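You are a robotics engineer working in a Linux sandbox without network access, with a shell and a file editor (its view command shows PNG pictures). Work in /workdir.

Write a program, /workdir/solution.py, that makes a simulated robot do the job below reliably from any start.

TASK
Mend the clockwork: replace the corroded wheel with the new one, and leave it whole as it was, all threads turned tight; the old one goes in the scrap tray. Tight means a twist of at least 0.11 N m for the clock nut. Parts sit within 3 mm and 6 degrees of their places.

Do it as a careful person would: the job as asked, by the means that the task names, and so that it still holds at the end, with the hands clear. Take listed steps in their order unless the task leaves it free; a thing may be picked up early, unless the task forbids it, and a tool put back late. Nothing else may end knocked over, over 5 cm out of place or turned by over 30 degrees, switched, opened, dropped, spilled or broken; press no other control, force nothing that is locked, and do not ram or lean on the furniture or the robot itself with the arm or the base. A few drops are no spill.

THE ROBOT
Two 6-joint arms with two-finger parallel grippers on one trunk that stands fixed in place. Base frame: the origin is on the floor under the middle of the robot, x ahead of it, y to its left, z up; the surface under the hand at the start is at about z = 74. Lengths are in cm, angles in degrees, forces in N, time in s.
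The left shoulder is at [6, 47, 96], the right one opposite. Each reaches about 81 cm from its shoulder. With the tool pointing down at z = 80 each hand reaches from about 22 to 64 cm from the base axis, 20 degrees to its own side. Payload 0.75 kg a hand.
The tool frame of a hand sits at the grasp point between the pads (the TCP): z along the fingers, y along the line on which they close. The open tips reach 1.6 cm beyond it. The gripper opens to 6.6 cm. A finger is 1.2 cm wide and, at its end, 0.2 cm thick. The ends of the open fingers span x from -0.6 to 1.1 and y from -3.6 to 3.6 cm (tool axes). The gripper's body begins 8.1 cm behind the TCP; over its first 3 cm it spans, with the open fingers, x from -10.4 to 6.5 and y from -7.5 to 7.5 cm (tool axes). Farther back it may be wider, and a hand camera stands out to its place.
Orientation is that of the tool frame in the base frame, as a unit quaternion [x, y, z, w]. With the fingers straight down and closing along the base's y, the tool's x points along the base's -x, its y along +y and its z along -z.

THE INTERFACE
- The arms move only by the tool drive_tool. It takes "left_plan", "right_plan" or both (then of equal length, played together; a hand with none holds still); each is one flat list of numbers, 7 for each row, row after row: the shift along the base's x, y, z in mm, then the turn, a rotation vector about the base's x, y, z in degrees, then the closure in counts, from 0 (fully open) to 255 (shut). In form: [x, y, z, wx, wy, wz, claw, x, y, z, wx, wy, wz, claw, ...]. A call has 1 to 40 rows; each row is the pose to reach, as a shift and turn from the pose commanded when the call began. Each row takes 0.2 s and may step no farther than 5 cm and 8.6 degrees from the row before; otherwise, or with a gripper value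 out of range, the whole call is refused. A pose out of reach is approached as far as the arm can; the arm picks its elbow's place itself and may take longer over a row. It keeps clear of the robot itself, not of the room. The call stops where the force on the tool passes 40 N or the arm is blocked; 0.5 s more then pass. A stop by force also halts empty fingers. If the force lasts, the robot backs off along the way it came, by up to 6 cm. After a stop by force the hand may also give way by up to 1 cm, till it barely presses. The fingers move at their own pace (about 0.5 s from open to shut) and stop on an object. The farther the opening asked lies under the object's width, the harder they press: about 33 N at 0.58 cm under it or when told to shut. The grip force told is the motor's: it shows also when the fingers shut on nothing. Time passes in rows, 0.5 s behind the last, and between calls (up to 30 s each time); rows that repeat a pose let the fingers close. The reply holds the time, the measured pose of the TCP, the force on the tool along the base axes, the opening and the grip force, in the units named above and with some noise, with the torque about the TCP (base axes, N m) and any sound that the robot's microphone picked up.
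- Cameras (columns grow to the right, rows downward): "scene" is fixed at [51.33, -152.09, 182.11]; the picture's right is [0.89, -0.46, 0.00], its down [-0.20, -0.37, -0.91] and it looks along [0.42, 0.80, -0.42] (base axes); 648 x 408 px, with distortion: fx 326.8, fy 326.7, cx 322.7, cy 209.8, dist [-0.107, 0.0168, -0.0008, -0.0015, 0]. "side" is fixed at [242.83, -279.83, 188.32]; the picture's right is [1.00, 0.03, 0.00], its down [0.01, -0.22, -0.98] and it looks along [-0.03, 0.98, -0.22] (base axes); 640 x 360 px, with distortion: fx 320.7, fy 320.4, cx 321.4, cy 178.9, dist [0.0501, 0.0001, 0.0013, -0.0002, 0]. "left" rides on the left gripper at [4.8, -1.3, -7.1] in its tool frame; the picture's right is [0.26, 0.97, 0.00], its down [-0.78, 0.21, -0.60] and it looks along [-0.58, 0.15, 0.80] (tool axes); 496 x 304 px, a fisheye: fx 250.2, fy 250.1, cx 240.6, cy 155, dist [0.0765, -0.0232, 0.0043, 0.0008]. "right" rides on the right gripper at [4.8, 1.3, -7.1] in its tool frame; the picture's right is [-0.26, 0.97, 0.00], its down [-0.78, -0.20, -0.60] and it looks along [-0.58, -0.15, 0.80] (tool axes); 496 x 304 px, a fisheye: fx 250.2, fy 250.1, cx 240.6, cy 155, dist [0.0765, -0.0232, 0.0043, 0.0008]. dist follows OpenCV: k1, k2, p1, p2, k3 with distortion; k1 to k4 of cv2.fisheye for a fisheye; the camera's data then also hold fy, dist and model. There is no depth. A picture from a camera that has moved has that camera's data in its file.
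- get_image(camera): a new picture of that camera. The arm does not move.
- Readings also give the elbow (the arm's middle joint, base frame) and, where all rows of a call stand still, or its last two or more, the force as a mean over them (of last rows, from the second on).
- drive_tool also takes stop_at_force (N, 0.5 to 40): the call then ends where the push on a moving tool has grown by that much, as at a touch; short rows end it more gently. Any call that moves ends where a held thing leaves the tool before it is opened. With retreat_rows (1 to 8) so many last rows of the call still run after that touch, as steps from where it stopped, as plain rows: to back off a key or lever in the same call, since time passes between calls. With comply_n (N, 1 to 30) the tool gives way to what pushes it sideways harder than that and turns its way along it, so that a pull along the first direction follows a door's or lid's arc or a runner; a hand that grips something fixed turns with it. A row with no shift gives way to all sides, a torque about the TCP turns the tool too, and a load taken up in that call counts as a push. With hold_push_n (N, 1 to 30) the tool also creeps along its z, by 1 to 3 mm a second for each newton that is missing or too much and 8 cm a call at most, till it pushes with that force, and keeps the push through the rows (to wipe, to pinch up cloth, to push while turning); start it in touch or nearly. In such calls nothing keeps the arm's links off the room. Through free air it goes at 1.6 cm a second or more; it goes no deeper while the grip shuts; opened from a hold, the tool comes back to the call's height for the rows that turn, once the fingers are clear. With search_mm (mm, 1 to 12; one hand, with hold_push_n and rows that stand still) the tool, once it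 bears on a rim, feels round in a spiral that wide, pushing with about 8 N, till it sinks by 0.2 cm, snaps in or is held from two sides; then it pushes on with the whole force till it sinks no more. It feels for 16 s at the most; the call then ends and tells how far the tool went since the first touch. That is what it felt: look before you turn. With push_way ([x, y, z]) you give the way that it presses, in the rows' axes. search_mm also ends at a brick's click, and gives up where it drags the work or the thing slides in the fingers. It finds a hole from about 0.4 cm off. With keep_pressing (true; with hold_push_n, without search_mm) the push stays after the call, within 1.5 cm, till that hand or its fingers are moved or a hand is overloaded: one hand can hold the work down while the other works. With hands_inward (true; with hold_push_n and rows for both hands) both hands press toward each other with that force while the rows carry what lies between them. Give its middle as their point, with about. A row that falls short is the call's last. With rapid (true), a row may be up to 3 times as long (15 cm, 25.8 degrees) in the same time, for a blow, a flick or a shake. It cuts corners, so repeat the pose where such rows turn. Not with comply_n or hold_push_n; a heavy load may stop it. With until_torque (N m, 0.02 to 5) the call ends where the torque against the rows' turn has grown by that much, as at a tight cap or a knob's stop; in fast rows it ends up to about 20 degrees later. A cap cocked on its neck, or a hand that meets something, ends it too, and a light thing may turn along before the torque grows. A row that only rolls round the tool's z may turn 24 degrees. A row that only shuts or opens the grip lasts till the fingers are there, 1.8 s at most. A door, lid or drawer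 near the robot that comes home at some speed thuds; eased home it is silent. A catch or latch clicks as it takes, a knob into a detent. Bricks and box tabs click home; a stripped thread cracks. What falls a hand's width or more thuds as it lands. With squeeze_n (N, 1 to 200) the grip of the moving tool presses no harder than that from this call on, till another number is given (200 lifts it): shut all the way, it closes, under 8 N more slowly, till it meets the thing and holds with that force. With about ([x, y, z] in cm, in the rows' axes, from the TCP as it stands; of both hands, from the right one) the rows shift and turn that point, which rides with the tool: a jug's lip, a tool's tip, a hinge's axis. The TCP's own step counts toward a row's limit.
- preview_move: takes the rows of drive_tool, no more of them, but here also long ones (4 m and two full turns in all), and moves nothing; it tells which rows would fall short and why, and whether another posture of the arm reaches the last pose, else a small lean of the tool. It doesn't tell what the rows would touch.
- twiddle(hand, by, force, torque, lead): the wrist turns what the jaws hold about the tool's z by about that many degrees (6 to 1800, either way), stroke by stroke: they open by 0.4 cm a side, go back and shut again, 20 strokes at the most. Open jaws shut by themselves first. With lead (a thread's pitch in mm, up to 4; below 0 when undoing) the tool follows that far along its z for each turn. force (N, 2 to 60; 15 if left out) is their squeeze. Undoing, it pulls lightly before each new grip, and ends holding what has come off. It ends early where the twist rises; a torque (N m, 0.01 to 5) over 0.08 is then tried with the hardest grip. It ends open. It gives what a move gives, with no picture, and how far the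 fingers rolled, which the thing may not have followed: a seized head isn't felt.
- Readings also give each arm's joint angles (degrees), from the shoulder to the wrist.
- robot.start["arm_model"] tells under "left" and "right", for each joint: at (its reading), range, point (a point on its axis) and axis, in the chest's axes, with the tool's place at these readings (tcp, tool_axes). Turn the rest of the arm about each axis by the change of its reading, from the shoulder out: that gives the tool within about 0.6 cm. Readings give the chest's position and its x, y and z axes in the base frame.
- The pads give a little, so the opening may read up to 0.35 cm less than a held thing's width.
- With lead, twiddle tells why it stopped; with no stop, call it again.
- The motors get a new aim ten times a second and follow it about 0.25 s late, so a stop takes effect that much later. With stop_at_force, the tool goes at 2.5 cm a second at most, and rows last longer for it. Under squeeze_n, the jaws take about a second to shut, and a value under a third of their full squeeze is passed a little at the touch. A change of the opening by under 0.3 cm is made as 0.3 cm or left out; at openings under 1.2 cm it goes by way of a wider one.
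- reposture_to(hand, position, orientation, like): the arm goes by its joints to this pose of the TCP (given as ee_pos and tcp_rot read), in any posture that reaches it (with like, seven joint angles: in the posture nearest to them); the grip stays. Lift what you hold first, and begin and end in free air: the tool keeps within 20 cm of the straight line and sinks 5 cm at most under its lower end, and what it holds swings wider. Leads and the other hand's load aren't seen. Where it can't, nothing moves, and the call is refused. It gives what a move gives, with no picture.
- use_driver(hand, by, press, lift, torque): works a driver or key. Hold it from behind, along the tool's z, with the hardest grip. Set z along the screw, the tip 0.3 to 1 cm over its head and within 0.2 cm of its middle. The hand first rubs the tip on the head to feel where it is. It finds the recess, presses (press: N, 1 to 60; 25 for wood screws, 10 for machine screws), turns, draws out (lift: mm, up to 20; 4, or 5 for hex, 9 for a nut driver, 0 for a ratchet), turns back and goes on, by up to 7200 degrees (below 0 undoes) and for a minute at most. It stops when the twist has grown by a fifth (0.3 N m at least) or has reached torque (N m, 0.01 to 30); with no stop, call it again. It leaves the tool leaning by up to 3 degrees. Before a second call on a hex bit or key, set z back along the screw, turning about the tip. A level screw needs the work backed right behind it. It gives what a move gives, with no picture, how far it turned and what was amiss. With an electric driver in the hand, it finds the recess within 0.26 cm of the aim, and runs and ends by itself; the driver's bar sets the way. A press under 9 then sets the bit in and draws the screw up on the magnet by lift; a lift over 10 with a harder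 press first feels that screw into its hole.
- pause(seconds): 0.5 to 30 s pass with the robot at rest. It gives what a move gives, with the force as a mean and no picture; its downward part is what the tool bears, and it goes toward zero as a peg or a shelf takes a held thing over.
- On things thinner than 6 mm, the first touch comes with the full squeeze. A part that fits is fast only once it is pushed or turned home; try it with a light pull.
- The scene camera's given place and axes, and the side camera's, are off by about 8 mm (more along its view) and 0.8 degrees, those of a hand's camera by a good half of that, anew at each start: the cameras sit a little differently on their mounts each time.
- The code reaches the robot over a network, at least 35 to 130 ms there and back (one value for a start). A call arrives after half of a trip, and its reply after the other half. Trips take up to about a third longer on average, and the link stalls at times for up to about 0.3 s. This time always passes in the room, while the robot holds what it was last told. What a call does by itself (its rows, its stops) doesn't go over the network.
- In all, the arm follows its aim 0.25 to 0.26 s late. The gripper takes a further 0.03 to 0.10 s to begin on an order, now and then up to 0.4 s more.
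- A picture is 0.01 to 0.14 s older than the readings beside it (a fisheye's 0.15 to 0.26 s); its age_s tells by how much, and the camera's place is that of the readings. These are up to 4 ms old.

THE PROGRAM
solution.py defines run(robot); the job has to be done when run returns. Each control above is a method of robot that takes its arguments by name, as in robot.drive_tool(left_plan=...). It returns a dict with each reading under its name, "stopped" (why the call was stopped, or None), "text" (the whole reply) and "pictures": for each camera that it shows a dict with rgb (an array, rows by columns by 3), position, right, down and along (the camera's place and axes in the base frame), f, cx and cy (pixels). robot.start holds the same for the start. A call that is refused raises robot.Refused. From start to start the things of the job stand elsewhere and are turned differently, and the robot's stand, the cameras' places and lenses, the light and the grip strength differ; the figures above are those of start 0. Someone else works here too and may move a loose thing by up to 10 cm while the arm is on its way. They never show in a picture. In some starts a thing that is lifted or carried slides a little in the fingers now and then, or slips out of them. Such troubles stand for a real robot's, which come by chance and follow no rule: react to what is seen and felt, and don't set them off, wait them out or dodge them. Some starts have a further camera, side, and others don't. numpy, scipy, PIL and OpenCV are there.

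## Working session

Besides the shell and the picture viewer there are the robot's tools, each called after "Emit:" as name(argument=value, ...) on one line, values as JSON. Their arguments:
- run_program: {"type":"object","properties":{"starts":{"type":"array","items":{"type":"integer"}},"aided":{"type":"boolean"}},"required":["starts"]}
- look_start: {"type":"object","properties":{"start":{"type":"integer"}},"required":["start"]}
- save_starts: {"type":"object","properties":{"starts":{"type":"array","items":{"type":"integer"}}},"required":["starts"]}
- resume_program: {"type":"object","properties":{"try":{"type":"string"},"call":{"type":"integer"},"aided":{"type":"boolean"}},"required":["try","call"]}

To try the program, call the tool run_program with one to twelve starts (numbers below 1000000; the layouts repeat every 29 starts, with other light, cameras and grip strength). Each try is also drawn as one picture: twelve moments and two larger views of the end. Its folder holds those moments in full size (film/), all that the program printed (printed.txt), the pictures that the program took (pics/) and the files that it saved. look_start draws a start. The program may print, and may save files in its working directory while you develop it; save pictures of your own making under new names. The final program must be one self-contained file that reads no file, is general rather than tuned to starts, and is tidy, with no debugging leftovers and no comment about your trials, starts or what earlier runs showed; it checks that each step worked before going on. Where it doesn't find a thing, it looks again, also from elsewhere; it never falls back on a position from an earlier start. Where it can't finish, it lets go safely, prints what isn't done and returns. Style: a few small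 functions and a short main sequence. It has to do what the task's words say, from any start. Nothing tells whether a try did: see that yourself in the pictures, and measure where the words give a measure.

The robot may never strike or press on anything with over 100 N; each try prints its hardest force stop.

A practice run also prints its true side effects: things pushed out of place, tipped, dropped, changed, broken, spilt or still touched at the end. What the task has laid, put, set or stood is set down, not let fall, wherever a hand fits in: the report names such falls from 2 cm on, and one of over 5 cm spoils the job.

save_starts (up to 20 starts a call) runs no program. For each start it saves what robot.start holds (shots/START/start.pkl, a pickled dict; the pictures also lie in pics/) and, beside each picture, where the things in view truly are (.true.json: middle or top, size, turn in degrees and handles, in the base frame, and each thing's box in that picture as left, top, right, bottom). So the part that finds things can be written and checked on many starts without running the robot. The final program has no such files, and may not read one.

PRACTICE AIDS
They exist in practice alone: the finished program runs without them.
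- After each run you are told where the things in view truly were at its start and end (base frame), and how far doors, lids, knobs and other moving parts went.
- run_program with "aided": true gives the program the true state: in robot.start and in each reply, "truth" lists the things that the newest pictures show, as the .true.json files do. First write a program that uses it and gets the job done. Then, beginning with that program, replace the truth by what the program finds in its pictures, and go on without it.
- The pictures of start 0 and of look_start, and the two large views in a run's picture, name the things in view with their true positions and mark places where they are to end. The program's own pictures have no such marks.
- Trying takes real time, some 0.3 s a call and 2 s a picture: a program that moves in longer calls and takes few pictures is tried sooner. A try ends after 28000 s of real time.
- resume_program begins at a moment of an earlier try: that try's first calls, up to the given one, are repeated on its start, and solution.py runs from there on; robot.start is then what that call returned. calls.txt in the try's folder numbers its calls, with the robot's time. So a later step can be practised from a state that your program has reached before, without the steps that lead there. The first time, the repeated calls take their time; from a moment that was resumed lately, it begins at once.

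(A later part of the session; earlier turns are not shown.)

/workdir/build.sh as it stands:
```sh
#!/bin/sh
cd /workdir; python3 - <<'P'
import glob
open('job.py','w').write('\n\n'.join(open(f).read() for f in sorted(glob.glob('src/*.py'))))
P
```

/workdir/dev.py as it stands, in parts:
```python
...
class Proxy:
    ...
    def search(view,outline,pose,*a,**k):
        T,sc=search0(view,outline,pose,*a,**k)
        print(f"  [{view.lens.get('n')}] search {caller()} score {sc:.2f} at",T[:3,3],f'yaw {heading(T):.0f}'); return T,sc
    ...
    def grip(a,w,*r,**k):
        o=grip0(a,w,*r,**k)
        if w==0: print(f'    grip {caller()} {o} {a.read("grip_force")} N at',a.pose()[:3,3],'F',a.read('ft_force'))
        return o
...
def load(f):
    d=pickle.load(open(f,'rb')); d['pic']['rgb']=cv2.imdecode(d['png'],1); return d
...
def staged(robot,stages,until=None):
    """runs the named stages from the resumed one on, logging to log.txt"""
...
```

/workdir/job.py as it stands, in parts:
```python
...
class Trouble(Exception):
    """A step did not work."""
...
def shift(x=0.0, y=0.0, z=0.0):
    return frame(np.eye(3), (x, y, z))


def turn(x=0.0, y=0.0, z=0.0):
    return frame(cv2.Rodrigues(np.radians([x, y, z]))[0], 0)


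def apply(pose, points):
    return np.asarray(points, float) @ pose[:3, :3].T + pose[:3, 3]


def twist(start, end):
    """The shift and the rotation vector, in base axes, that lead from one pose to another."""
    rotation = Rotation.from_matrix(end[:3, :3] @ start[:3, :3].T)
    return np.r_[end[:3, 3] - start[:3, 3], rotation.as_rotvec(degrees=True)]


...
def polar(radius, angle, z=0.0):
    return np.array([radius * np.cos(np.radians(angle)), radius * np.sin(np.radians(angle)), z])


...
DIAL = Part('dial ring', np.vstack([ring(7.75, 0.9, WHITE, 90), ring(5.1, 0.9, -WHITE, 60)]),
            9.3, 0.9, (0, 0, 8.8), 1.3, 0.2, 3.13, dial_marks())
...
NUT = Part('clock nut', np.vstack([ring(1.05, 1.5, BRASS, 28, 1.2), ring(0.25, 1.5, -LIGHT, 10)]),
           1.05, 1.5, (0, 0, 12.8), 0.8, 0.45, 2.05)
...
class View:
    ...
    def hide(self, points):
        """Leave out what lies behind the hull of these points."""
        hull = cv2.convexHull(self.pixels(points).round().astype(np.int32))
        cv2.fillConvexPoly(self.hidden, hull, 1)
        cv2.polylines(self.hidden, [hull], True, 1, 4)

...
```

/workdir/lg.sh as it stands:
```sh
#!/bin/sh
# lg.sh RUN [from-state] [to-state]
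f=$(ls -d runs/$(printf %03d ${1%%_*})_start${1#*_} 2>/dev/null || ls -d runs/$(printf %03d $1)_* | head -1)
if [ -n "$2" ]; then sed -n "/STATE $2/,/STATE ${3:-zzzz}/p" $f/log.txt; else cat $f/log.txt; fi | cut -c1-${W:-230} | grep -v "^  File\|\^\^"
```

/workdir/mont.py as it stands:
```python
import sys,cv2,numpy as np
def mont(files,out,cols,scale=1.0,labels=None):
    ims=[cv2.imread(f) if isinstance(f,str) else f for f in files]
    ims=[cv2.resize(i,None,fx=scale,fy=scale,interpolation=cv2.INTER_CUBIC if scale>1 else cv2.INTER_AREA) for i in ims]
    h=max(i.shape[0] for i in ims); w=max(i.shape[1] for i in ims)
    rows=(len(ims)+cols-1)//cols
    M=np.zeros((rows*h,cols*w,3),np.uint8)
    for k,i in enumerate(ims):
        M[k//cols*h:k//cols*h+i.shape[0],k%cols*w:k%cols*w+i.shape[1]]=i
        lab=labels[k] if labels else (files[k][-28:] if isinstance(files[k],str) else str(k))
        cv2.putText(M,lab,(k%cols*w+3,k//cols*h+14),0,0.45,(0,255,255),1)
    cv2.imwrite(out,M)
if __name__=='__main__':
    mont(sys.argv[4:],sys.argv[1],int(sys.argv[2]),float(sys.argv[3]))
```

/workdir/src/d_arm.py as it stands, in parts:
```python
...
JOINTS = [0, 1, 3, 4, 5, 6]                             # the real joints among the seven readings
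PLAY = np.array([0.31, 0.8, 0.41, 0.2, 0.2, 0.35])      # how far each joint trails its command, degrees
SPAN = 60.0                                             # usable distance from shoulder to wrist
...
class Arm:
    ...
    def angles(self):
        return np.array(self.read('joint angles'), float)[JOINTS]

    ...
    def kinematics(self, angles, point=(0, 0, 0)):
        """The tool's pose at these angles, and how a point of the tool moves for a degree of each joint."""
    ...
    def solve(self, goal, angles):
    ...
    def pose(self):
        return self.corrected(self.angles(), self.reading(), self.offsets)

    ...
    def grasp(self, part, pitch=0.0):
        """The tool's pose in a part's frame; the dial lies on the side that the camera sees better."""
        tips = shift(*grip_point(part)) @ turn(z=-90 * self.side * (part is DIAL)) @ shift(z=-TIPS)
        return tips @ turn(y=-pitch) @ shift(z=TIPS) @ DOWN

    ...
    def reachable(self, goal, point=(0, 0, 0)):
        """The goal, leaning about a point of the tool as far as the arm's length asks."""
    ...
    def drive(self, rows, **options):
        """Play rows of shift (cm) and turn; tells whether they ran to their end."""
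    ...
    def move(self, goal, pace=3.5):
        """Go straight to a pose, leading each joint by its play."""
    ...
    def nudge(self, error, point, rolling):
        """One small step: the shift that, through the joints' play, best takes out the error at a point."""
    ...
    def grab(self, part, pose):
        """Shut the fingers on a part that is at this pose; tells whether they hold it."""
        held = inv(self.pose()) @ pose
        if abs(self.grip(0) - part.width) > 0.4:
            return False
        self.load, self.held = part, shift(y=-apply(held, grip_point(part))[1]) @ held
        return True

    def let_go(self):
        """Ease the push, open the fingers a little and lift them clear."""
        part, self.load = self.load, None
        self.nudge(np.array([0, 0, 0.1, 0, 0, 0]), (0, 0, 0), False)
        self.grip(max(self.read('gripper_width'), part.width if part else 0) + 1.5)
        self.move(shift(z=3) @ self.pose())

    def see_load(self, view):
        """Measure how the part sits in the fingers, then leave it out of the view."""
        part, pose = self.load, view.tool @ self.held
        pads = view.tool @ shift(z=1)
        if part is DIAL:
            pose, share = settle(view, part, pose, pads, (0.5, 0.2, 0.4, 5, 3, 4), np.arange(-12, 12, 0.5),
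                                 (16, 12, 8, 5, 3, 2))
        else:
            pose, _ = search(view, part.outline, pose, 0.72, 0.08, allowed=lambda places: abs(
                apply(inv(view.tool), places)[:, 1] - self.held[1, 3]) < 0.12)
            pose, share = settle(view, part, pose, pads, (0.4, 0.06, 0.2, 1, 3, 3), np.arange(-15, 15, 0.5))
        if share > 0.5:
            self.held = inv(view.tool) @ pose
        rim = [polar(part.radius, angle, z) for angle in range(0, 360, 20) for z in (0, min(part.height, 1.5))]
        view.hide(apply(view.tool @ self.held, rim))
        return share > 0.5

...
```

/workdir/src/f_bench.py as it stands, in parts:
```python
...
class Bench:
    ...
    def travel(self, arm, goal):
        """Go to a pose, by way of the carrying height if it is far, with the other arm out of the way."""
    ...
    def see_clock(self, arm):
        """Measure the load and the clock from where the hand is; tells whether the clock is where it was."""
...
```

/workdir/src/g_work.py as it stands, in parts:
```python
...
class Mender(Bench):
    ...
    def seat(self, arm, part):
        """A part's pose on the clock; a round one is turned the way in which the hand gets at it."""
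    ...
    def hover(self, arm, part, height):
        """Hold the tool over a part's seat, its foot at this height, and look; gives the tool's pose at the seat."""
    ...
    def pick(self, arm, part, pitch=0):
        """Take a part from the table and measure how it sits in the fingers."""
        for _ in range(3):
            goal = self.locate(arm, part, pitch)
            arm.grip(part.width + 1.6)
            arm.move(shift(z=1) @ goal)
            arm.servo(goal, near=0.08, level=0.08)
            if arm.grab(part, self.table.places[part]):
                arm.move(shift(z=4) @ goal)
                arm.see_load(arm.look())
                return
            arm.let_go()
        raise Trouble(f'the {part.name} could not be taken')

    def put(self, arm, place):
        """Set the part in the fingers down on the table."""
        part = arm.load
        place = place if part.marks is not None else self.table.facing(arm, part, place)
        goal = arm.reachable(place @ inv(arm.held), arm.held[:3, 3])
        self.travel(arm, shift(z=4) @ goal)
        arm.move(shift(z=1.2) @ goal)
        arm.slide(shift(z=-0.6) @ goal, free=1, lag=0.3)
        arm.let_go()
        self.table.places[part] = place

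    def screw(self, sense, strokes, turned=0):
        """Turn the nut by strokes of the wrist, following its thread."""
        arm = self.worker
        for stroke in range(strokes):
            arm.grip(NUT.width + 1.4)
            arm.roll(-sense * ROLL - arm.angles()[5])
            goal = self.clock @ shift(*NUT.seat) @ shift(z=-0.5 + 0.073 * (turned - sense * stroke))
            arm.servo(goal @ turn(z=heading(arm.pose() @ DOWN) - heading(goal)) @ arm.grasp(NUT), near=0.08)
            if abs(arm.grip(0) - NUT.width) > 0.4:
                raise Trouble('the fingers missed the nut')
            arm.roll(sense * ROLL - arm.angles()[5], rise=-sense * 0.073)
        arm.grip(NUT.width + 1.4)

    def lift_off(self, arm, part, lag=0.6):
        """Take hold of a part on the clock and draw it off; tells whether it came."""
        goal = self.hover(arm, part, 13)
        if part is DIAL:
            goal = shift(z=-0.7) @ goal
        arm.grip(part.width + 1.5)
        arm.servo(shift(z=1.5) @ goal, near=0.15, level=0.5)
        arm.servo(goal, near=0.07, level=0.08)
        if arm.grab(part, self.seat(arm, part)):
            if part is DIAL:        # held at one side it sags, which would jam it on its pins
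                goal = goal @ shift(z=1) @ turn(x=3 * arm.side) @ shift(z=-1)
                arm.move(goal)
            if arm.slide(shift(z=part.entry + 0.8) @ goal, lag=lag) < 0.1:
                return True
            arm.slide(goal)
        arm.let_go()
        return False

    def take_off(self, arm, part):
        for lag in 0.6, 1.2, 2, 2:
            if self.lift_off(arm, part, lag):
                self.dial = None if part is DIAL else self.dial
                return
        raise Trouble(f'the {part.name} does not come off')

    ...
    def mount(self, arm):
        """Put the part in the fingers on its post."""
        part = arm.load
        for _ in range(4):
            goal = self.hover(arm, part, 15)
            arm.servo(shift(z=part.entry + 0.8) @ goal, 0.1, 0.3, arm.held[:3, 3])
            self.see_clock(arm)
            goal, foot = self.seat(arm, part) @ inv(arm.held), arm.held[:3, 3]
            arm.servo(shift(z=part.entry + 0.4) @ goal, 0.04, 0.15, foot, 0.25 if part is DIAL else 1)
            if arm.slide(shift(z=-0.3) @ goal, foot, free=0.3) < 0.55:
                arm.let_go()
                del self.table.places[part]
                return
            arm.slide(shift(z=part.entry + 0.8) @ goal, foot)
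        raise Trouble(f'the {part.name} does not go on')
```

View /workdir/v/m1.png

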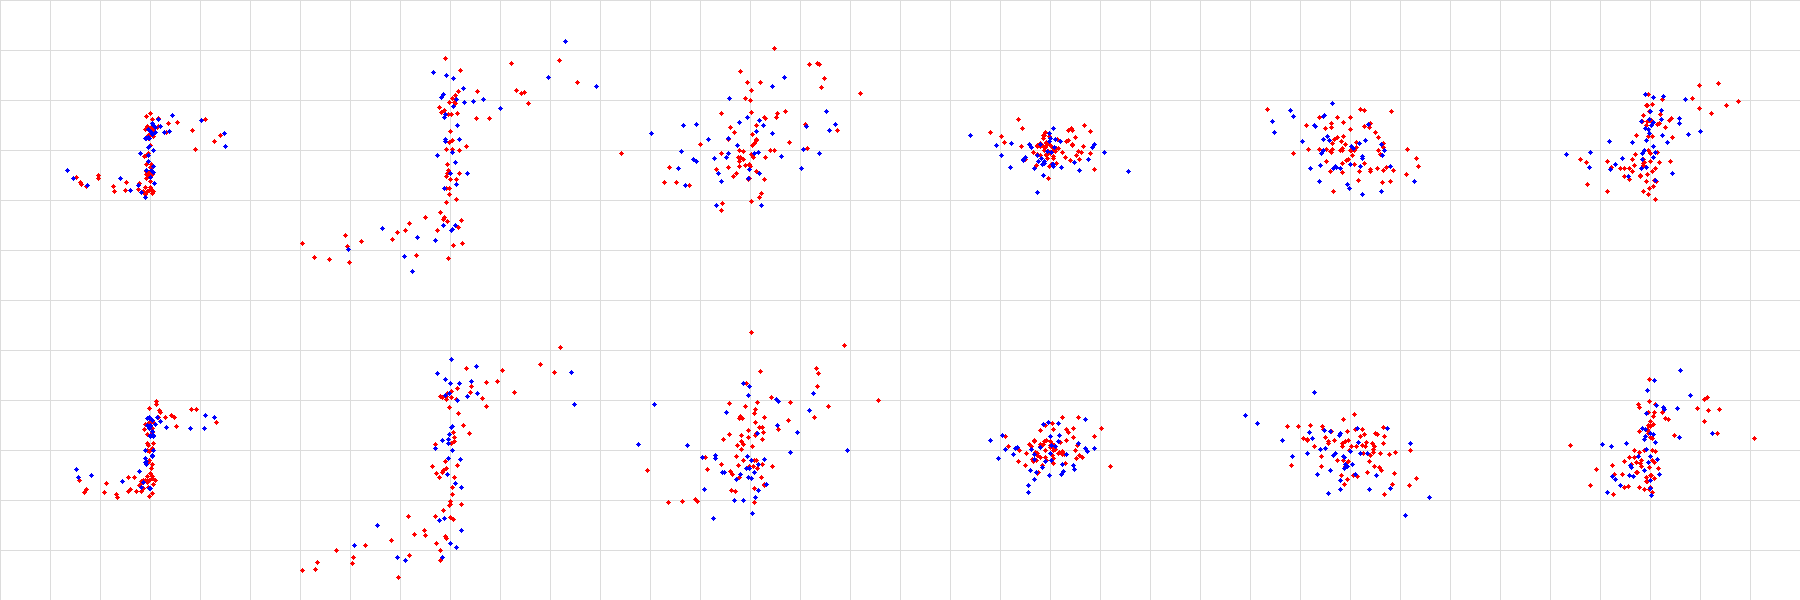

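```bash
cd /workdir && cat > p1.py <<'E'
import numpy as np,cv2
np.set_printoptions(suppress=True,linewidth=200,precision=2)
rows=[]
for r in ('029_start3','029_start16'):
    L=np.load(f'runs/{r}/L.npy'); c,q,q2,a=L[:,:6],L[:,6:12],L[:,12:18],L[:,18:]
    print('ik-angles sd',(q2-a).std(0))
    ims=[]
    for j in range(6):
        im=np.full((130,1500,3),255,np.uint8)
        for y,col in ((c[:,j],(0,0,0)),(a[:,j]-np.mean(a[:,j]-c[:,j]),(0,0,255))):
            y=(y-c[:,j].mean())*55/np.abs(c[:,j]-c[:,j].mean()).max()
            cv2.polylines(im,[np.c_[np.arange(110)*13.5,65-y].astype(np.int32)],False,col,1,cv2.LINE_AA)
        cv2.putText(im,f'{np.abs(c[:,j]-c[:,j].mean()).max():.1f}',(5,15),0,.5,(255,0,0))
        ims.append(im)
    rows.append(np.vstack(ims))
cv2.imwrite('v/m1.png',rows[0])
E
python3 p1.py
```

```text
ik-angles sd [0.04 0.05 0.09 0.05 0.09 0.06]
ik-angles sd [0.03 0.05 0.08 0.05 0.09 0.05]
```

View /workdir/v/m1.png

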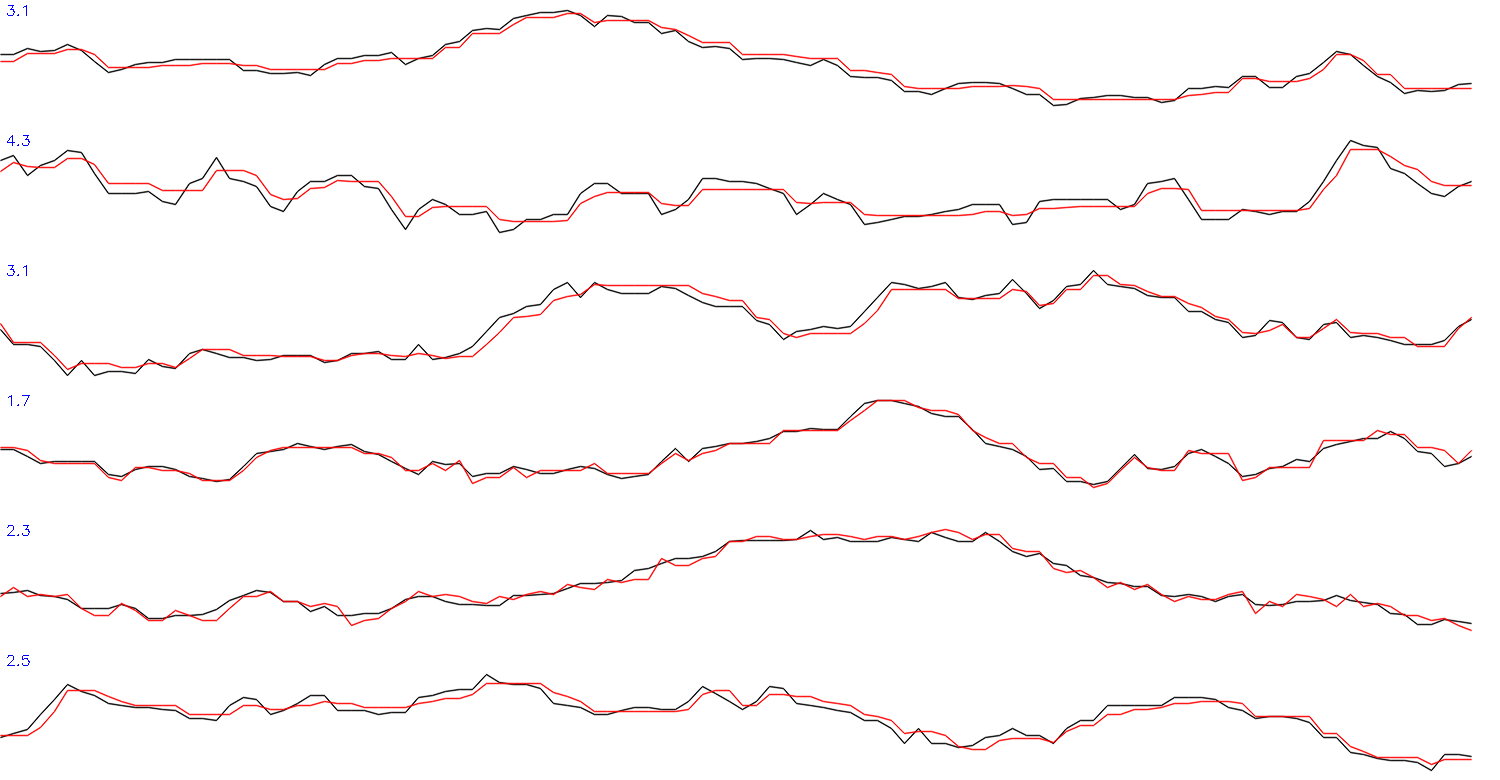

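```bash
cd /workdir && cat > p2.py <<'E'
import numpy as np
np.set_printoptions(suppress=True,linewidth=200,precision=2)
for r in ('029_start3','029_start16'):
    L=np.load(f'runs/{r}/L.npy'); c,q,q2,a=L[:,:6],L[:,6:12],L[:,12:18],L[:,18:]
    dc=np.diff(c,axis=0); da=np.diff(a,axis=0); res=(a-c)[1:]; prev=(a-c)[:-1]
    for j in (2,3,4):
        for name,X in (('dc',dc),('dc+prev',np.c_[dc,prev]),('dc+da',np.c_[dc,np.delete(da,j,1),prev[:,j]])):
            X=np.c_[X,np.ones(len(X))]; w=np.linalg.lstsq(X,res[:,j],rcond=None)[0]; print(j,name,w,round(res[:,j].std(),2),round((res[:,j]-X@w).std(),2))
L=np.load(f'runs/029_start3/L.npy'); M=np.load(f'runs/029_start16/L.npy'); d=L[:,18:]-M[:,18:]; print('between starts',d.std(0))
print(np.c_[L[20:45,:6]-L[19:44,:6],L[20:45,18:]-L[19:44,18:],M[20:45,18:]-M[19:44,18:]])
E
python3 p2.py
```

```text
2 dc [-0.17 -0.02 -0.47  0.06  0.16  0.04 -0.33] 0.33 0.22
2 dc+prev [-0.09  0.01 -0.4   0.06  0.22  0.01 -0.01 -0.02  0.46  0.11 -0.02 -0.04 -0.14] 0.33 0.17
2 dc+da [ 0.02 -0.02 -0.41  0.13  0.44  0.01 -0.15  0.05 -0.1  -0.31  0.03  0.51 -0.16] 0.33 0.15
3 dc [-0.01  0.    0.02 -0.2  -0.   -0.02 -0.24] 0.12 0.11
3 dc+prev [-0.    0.    0.03 -0.19  0.01 -0.02  0.03 -0.02  0.03  0.15  0.02  0.03 -0.19] 0.12 0.11
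3 dc+da [ 0.11 -0.04  0.06 -0.22  0.08  0.03 -0.19  0.08 -0.04 -0.04 -0.08  0.21 -0.19] 0.12 0.1
4 dc [ 0.13 -0.02 -0.04 -0.06 -0.37 -0.05 -0.07] 0.21 0.19
4 dc+prev [ 0.12 -0.02 -0.05 -0.08 -0.37 -0.05  0.09  0.02 -0.09 -0.05  0.04 -0.04 -0.18] 0.21 0.18
4 dc+da [ 0.19 -0.02  0.16  0.   -0.26 -0.08 -0.14  0.02 -0.29 -0.05  0.07  0.2  -0.06] 0.21 0.17
2 dc [-0.22  0.01 -0.61 -0.08 -0.01  0.07 -0.37] 0.37 0.22
2 dc+prev [-0.14  0.04 -0.57 -0.03  0.07  0.02 -0.02  0.01  0.38 -0.01 -0.18 -0.   -0.24] 0.37 0.16
2 dc+da [-0.03  0.05 -0.59  0.03  0.21  0.03 -0.15 -0.06  0.01 -0.14 -0.01  0.44 -0.21] 0.37 0.16
3 dc [ 0.05  0.01  0.02 -0.38 -0.13  0.01  0.15] 0.14 0.11
3 dc+prev [ 0.02  0.    0.01 -0.32 -0.08 -0.    0.03 -0.   -0.01  0.37  0.04  0.02  0.1 ] 0.14 0.1
3 dc+da [ 0.09 -0.01 -0.01 -0.29 -0.05  0.05 -0.1   0.02  0.03 -0.04 -0.12  0.35  0.09] 0.14 0.09
4 dc [ 0.12 -0.06  0.03  0.15 -0.21 -0.08  0.05] 0.19 0.17
4 dc+prev [ 0.15 -0.05  0.03  0.12 -0.23 -0.07 -0.03  0.    0.08 -0.25  0.2  -0.02  0.09] 0.19 0.16
4 dc+da [ 0.11 -0.06  0.14  0.04 -0.15 -0.12 -0.01  0.05 -0.25  0.12  0.09  0.24  0.04] 0.19 0.15
between starts [0.13 0.13 0.24 0.14 0.24 0.19]
[[-0.15 -1.6   0.1   0.05 -0.05 -0.7  -0.2  -1.5   0.    0.2   0.2  -0.2   0.   -1.5  -0.4   0.3   0.3  -0.2 ]
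 [ 0.   -0.4   0.21  0.05 -0.4   0.18  0.   -0.4  -0.1   0.1  -0.4   0.   -0.1  -0.3   0.    0.2  -0.5   0.  ]
 [ 0.08  1.6   0.    0.2   0.    0.35  0.    0.1   0.    0.    0.    0.2   0.    0.    0.    0.1  -0.2   0.  ]
 [-0.15  0.8   0.   -0.1  -0.4   0.35  0.    0.8   0.    0.   -0.2   0.    0.    0.6   0.    0.   -0.4   0.4 ]
 [ 0.62  0.   -0.41 -0.1   0.2   0.    0.    0.1  -0.2   0.    0.1   0.2   0.    0.3  -0.1  -0.1   0.3   0.2 ]
 [ 0.31  0.4   0.1   0.1  -0.4  -0.7   0.3   0.5   0.    0.   -0.1  -0.1   0.1   0.2   0.    0.1  -0.3  -0.2 ]
 [ 0.    0.    0.41  0.05  0.    0.    0.   -0.1   0.3   0.   -0.8   0.    0.    0.1   0.2   0.   -0.4  -0.1 ]
 [ 0.15 -0.8   0.   -0.2   0.1   0.    0.2   0.    0.1  -0.2   0.2  -0.2   0.1   0.    0.    0.    0.5  -0.1 ]
 [ 0.   -0.2   0.1  -0.1   0.   -0.18  0.    0.    0.    0.    0.1   0.    0.2   0.    0.1  -0.2  -0.4  -0.1 ]
 [ 0.15 -1.6  -0.41 -0.2   0.2   0.09  0.1  -1.1  -0.1  -0.1   0.4   0.    0.1  -1.    0.   -0.3   0.5   0.  ]
 [-0.62 -1.6   0.   -0.2   0.4   0.    0.   -1.6  -0.1  -0.4   0.3   0.    0.   -1.5  -0.2  -0.3   0.5   0.  ]
 [ 0.31  1.6   0.82 -0.2   0.1   0.7   0.    0.    0.2   0.    0.4   0.2   0.    0.    0.1  -0.1   0.    0.2 ]
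 [ 0.15  0.8  -0.82  0.4   0.    0.09  0.    0.7  -0.1   0.2  -0.2   0.1   0.    0.7   0.    0.5   0.    0.2 ]
 [ 0.62 -0.4   0.1  -0.1  -0.2   0.17  0.6   0.1  -0.2  -0.2   0.1   0.1   0.4   0.    0.   -0.1   0.    0.1 ]
 [ 0.16 -0.8   0.21  0.05 -0.1   0.09  0.    0.    0.1   0.3  -0.1   0.    0.2   0.   -0.2   0.    0.    0.2 ]
 [ 0.62  0.    0.41 -0.4   0.    0.    0.8   0.    0.   -0.7  -0.2   0.2   0.7   0.    0.3  -0.3  -0.4   0.1 ]
 [ 0.16  0.2   0.82  0.1  -0.05  0.7   0.    0.    0.7   0.2  -0.1   0.5   0.1   0.    0.8  -0.1   0.3   0.6 ]
 [-0.08 -1.6   0.82  0.    0.   -0.35  0.   -1.    0.7   0.    0.3   0.    0.   -1.    0.6   0.   -0.2   0.  ]
 [ 0.62  0.2   0.2   0.2   0.4  -0.09  0.5  -0.2   0.8   0.3  -0.1   0.    0.5  -0.2   0.6   0.3   0.2  -0.1 ]
 [ 0.15  0.8   0.41 -0.1   0.    0.    0.4   0.    0.1  -0.3   0.2   0.    0.2   0.    0.3  -0.2   0.3  -0.1 ]
 [ 0.15  0.    0.1  -0.1   0.05 -0.17  0.    0.    0.1   0.2   0.1   0.    0.2   0.    0.   -0.2   0.1  -0.1 ]
 [ 0.    0.4   0.82  0.    0.05 -0.7   0.    0.    0.8   0.   -0.1  -0.4   0.    0.    0.6   0.1   0.   -0.3 ]
 [ 0.15  0.    0.41  0.1   0.2  -0.09  0.2   0.1   0.2   0.    0.4  -0.2   0.    0.    0.7   0.1   0.   -0.4 ]
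 [-0.31  1.6  -0.82  0.1   0.2  -0.09  0.    1.3   0.1   0.   -0.1  -0.2   0.    1.1   0.    0.    0.    0.  ]
 [-0.62  0.8   0.82 -0.05  0.   -0.35 -0.5   0.6   0.6   0.2  -0.1  -0.5  -0.1   1.1   0.    0.1   0.3  -0.3 ]]
```

```bash
cd /workdir && cat > ed.py <<'E'
import re
def sub(f,a,b):
    f='/workdir/src/'+f if '/' not in f and f[1]=='_' else f
    s=open(f).read(); assert a in s,(f,a); open(f,'w').write(s.replace(a,b,1))
def redef(f,name,new):
    """replace a method or function"""
    f='/workdir/src/'+f; s=open(f).read()
    m=re.search(r'^( *)def '+name+r'\(.*?(?=^\1(?:def |class |@)|^\S|\Z)',s,re.S|re.M); assert m,name
    tail=re.search(r'\n*$',m.group(0)).group(0)
    open(f,'w').write(s[:m.start()]+(new.strip('\n')+tail if new else '')+s[m.end():])
E
python3 - <<'P'
from ed import *
sub('d_arm.py','[0.31, 0.8, 0.41, 0.2, 0.2, 0.35])  ','[0.31, 0.8, 0.38, 0.1, 0.1, 0.32])  ')
redef('d_arm.py','servo','''
    def error(self, goal, point=(0, 0, 0)):
        return twist(self.pose() @ shift(*point), goal @ shift(*point))

    def servo(self, goal, near=0.1, level=0.25, point=(0, 0, 0), turned=None):
        """Close in on a pose till a point of the tool is near it and level with it, and turned like it."""
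        goal = self.reachable(goal, point)
        for attempt in range(15):
            error = self.error(goal, point)
            error[2] *= abs(error[2]) > level
            askew = norm(error[3:]) > (1.8 if attempt < 5 else 4)
            if norm(error[:2]) < near and not error[2] and abs(error[5]) < (turned or 9) and not askew:
                return
            if askew and attempt < 8 or norm(error[:3]) > 1.5:
                self.move(goal)
            else:
                self.nudge(error, point, bool(turned))
''')
redef('d_arm.py','slide','''
    def slide(self, goal, point=(0, 0, 0), force=7.0, free=9.0):
        """Go straight up or down to a goal, unless held back with this force; gives the way that is left.

        The tool steers for the goal over the first `free` cm, and from there on lets the work guide it.
        """
        way = self.error(goal, point)[2]
        sense = np.sign(way)
        for count in range(int(abs(way) / 0.1) + 8):
            error = self.error(goal, point)
            if sense * error[2] < 0.06 or count and -sense * self.read('ft_force')[2] > force:
                break
            step = np.array([0, 0, sense * min(0.25, abs(error[2])), 0, 0, 0])
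            if abs(way - error[2]) < free:
                self.nudge(step + error * (1, 1, 0, 0, 0, 1), point, True)
            else:
                read, true = (self.kinematics(self.angles() + offsets)[1] for offsets in (0, self.offsets))
                self.drive([read @ np.linalg.solve(true, step)])
        return sense * self.error(goal, point)[2]
''')
sub('g_work.py','''            arm.move(shift(z=1) @ goal)
            arm.servo(goal, near=0.08, level=0.08)
''','''            arm.servo(shift(z=1) @ goal, near=0.2)
            arm.slide(goal)
''')
sub('g_work.py','arm.slide(shift(z=-0.6) @ goal, free=1, lag=0.3)','arm.slide(shift(z=-0.6) @ goal)')
sub('g_work.py','@ arm.grasp(NUT), near=0.08)','@ arm.grasp(NUT), 0.1, 0.15)')
redef('g_work.py','lift_off','''
    def lift_off(self, arm, part, force=9):
        """Take hold of a part on the clock and draw it off; tells whether it came."""
        goal = shift(z=-0.7 * (part is DIAL)) @ self.hover(arm, part, 13)
        arm.grip(part.width + 1.5)
        arm.servo(shift(z=1) @ goal, near=0.15)
        arm.slide(goal)
        if arm.grab(part, self.seat(arm, part)):
            if part is DIAL:        # held at one side it sags, which would jam it on its pins
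                arm.move(arm.pose() @ shift(z=1) @ turn(x=-3 * arm.side) @ shift(z=-1))
            start = arm.pose()
            if arm.slide(shift(z=part.entry + 0.8) @ start, force=force, free=0.2) < 0.1:
                return True
            arm.slide(start, free=0.2)
        arm.let_go()
        return False
''')
sub('g_work.py','''        for lag in 0.6, 1.2, 2, 2:
            if self.lift_off(arm, part, lag):''','''        for force in [8] * 8 if part is DIAL else (10, 20, 30):
            if self.lift_off(arm, part, force):''')
sub('g_work.py','0.04, 0.15, foot, 0.25 if','0.06, 0.2, foot, 0.25 if')
sub('g_work.py','''            arm.slide(shift(z=part.entry + 0.8) @ goal, foot)
''','''            arm.slide(shift(z=part.entry + 0.8) @ goal, foot, free=0.2)
''')
P
./build.sh; cat > solution.py <<'E'
import sys; sys.path.insert(0,'/workdir')
from dev import *
def cyc(b):
    pl=b.table.places[DIAL]; b.take_off(b.worker,DIAL); b.mount(b.worker); b.dial=shift(z=8.8); b.table.places[DIAL]=pl
S=[('off_hour_hand',None)]+[(f'c{k}',cyc) for k in range(4)]
def run(robot): staged(robot,S)
E
```

```text
(no output)
```

Emit:
resume_program(try="026_start3", call=258, aided=true)

```text
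start 3: the program ran to its end; ended at 387 s after 57 calls; force stops 0; side effects: dial ring is still touched; picture: runs/030_start3/film.png
truly, at the start (base frame, cm): clock movement middle [43.0, -9.1, 80.8], turned -108.0 degrees; hour wheel middle [43.0, -9.1, 83.3], turned -108.0 degrees; new wheel middle [37.1, 14.3, 74.9], turned -37.0 degrees; dial ring middle [43.6, -9.3, 83.2], turned -108.0 degrees; minute hand middle [46.1, -10.1, 85.8], turned -108.0 degrees; hour hand middle [45.2, -9.8, 84.7], turned -108.0 degrees; clock nut middle [43.0, -9.1, 87.1], turned -108.0 degrees; corroded wheel middle [41.1, -5.4, 81.7], turned -108.0 degrees; scrap tray top [52.0, -36.0, 74.4], turned -90.0 degrees; scrap tray middle [52.0, -36.0, 75.2], turned -90.0 degrees
truly, at the end (base frame, cm): clock movement middle [43.0, -9.1, 80.8], turned -108.0 degrees; hour wheel middle [43.0, -9.1, 83.3], turned -109.0 degrees; new wheel middle [37.1, 14.3, 74.9], turned -37.0 degrees; dial ring middle [43.8, -10.2, 89.0], turned -111.0 degrees; minute hand middle [35.6, -28.3, 74.5], turned -56.0 degrees; hour hand middle [47.9, -48.3, 74.5], turned -91.0 degrees; clock nut middle [29.8, -26.3, 74.7], turned 14.0 degrees; corroded wheel middle [41.1, -5.4, 81.7], turned -108.0 degrees; scrap tray top [52.0, -36.0, 74.4], turned -90.0 degrees; scrap tray middle [52.0, -36.0, 75.2], turned -90.0 degrees; leaflet middle [71.3, -25.0, 87.3], turned -92.0 degrees
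truly, parts that move: wool winder cone turns from 0 (shut) to 360 (open) degrees: 0 at the start, 0 to 0 on the way, 0 at the end
done off_hour_hand TypeError("'NoneType' object is not subscriptable") calls 57 pics 3 real 82
```

```bash
cd /workdir && W=260 ./lg.sh 30 | grep -v "truth [nmcsh]\|search\|servo lift"
```

```text
resumed /workdir/runs/026_start3/state_off_hour_hand.pkl
      truth dial ring [43.6, -9.3, 83.2] yaw -18 tilt 0 z [82.8, 83.7]
  [0] fit see_clock<hover<lift_off share 0.98 at [43.13 -8.65 73.91] yaw -17.9 tilt 0.1 moved [-0.12  0.15 -0.09 -0.03 -0.07 -0.06]
    slide lift_off<take_off 4 calls left -0.03 err [-0.06 -0.07  0.03  0.35 -0.32  0.07] z/F 0.00/1 -0.23/2 -0.51/1 -0.73/1
    grip grab<lift_off<take_off 3.11 23.1 N at [37.05 -6.59 83.77] F [-3.0, -2.1, 0.8]
    slide lift_off<take_off 8 calls left 0.72 err [ 0.14 -0.13  0.72  0.43  0.13  0.1 ] z/F 0.00/-6 0.12/-7 0.17/-5 0.34/-7 0.64/-7 0.95/-6 1.23/-5 1.32/-9
    slide lift_off<take_off 11 calls left 0.02 err [ 0.03 -0.01 -0.02 -1.21  1.1   0.69] z/F 0.00/-5 -0.15/-3 -0.41/-1 -0.46/-0 -0.49/0 -0.61/3 -0.70/-1 -0.76/0 -1.03/0 -1.25/0 -1.35/4
  [1] fit see_clock<hover<lift_off share 0.98 at [43.13 -8.63 73.9 ] yaw -17.9 tilt 0.0 moved [ 0.01  0.01 -0.1   0.03  0.01 -0.04]
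    slide lift_off<take_off 3 calls left -0.00 err [ 0.08 -0.05  0.    0.57 -0.26  0.03] z/F 0.00/1 -0.16/0 -0.46/0
    grip grab<lift_off<take_off 3.11 22.9 N at [36.94 -6.62 83.78] F [2.7, 1.7, 2.8]
    slide lift_off<take_off 10 calls left -0.06 err [ 0.27 -0.21 -0.06 -0.18 -0.02 -0.28] z/F 0.00/-4 0.26/-5 0.41/-5 0.62/-6 0.91/-5 1.20/-5 1.37/-6 1.54/-8 1.72/-7 1.96/-5
      truth dial ring [43.8, -10.2, 89.0] yaw -21 tilt 10 z [86.7, 91.2]
  [2] fit settle<see_load<see_clock share 0.88 at [43.28 -9.39 88.23] yaw -19.7 tilt 10.3 moved [-0.02 -0.16 -0.12 -6.67  6.49 -0.62]
  [2] fit settle<see_load<see_clock share 0.78 at [43.26 -9.43 88.28] yaw -21.4 tilt 10.6 moved [-0.03 -0.06  0.08 -0.    0.42  0.24]
  [2] fit see_clock<hover<mount share 0.15 at [43.12 -8.63 74.  ] yaw -17.9 tilt 0.0 moved [-0.01  0.    0.    0.    0.    0.01]
Traceback (most recent call last):
TypeError: 'NoneType' object is not subscriptable
```

```bash
cd /workdir && python3 dv.py 30 2 1.8 1 2
```

```text
(no output)
```

View /workdir/v/m1.png

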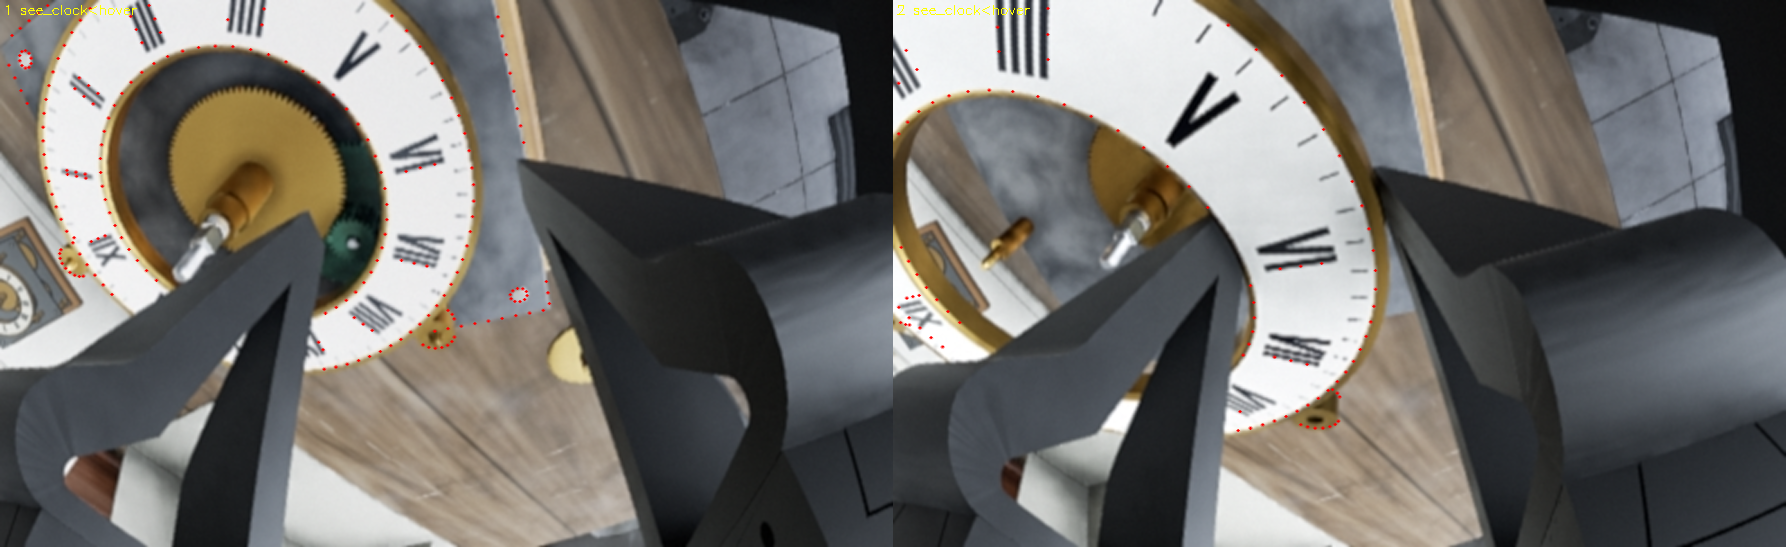

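```bash
cd /workdir && python3 - <<'P'
from ed import *
sub('d_arm.py','''        rim = [polar(part.radius, angle, z) for angle in range(0, 360, 20) for z in (0, min(part.height, 1.5))]
        view.hide(apply(view.tool @ self.held, rim))
''','''        radii, heights = (4.85, 8.1) if part is DIAL else (0, part.radius), (0, min(part.height, 1.5))
        for angle in range(0, 360, 15):
            sector = [polar(radius, angle + step, z) for radius in radii for step in (0, 15) for z in heights]
            view.hide(apply(view.tool @ self.held, sector))
''')
sub('g_work.py','[8] * 8 if','[11] * 8 if')
redef('g_work.py','mount','''
    def aim(self, arm, rise, near):
        """Hold the load over its seat by so much; gives the tool's pose at the seat and the load's foot."""
        part, foot = arm.load, arm.held[:3, 3]
        goal = self.seat(arm, part) @ inv(arm.held)
        if norm(arm.error(shift(z=rise) @ goal)[:3]) > 1.5:
            self.travel(arm, shift(z=rise) @ goal)
        arm.servo(shift(z=rise) @ goal, near, 0.25, foot, 0.3 if part is DIAL else 1.5)
        return goal, foot

    def mount(self, arm):
        """Put the part in the fingers on its post."""
        part = arm.load
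        self.aim(arm, 15 - part.seat[2], 0.3)
        for _ in range(6):
            self.see_clock(arm)
            self.aim(arm, part.entry + 0.8, 0.12)
            self.see_clock(arm)
            goal, foot = self.aim(arm, part.entry + 0.5, 0.06)
            arm.slide(shift(z=-0.3) @ goal, foot, free=0.5)
            self.see_clock(arm)
            rim = [polar(part.radius * (part is DIAL), angle) for angle in (0, 125, 235)]
            gaps = apply(inv(self.seat(arm, part)) @ arm.pose() @ arm.held, rim)
            print('GAPS', *(gaps - rim))
            if gaps[:, 2].max() < 0.4:
                arm.let_go()
                del self.table.places[part]
                return
            arm.slide(shift(z=part.entry + 0.8) @ goal, foot, 11, free=0.2)
        raise Trouble(f'the {part.name} does not go on')
''')
P
./build.sh
```

```text
(no output)
```

Emit:
resume_program(try="026_start3", call=258, aided=true)

```text
start 3: the program ran to its end; ended at 648 s after 372 calls; force stops 0; side effects: none; picture: runs/031_start3/film.png
truly, at the start (base frame, cm): clock movement middle [43.0, -9.1, 80.8], turned -108.0 degrees; hour wheel middle [43.0, -9.1, 83.3], turned -108.0 degrees; new wheel middle [37.1, 14.3, 74.9], turned -37.0 degrees; dial ring middle [43.6, -9.3, 83.2], turned -108.0 degrees; minute hand middle [46.1, -10.1, 85.8], turned -108.0 degrees; hour hand middle [45.2, -9.8, 84.7], turned -108.0 degrees; clock nut middle [43.0, -9.1, 87.1], turned -108.0 degrees; corroded wheel middle [41.1, -5.4, 81.7], turned -108.0 degrees; scrap tray top [52.0, -36.0, 74.4], turned -90.0 degrees; scrap tray middle [52.0, -36.0, 75.2], turned -90.0 degrees
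truly, at the end (base frame, cm): clock movement middle [43.0, -9.1, 80.8], turned -108.0 degrees; hour wheel middle [43.0, -9.1, 83.3], turned -109.0 degrees; new wheel middle [37.1, 14.3, 74.9], turned -37.0 degrees; dial ring middle [43.6, -9.3, 83.2], turned -108.0 degrees; minute hand middle [35.6, -28.3, 74.5], turned -56.0 degrees; hour hand middle [47.9, -48.3, 74.5], turned -91.0 degrees; clock nut middle [29.8, -26.3, 74.7], turned 14.0 degrees; corroded wheel middle [41.1, -5.4, 81.7], turned -108.0 degrees; scrap tray top [52.0, -36.0, 74.4], turned -90.0 degrees; scrap tray middle [52.0, -36.0, 75.2], turned -90.0 degrees; leaflet middle [71.3, -25.0, 87.3], turned -92.0 degrees
truly, parts that move: wool winder cone turns from 0 (shut) to 360 (open) degrees: 0 at the start, 0 to 0 on the way, 0 at the end
done c3  calls 372 pics 24 real 490
```

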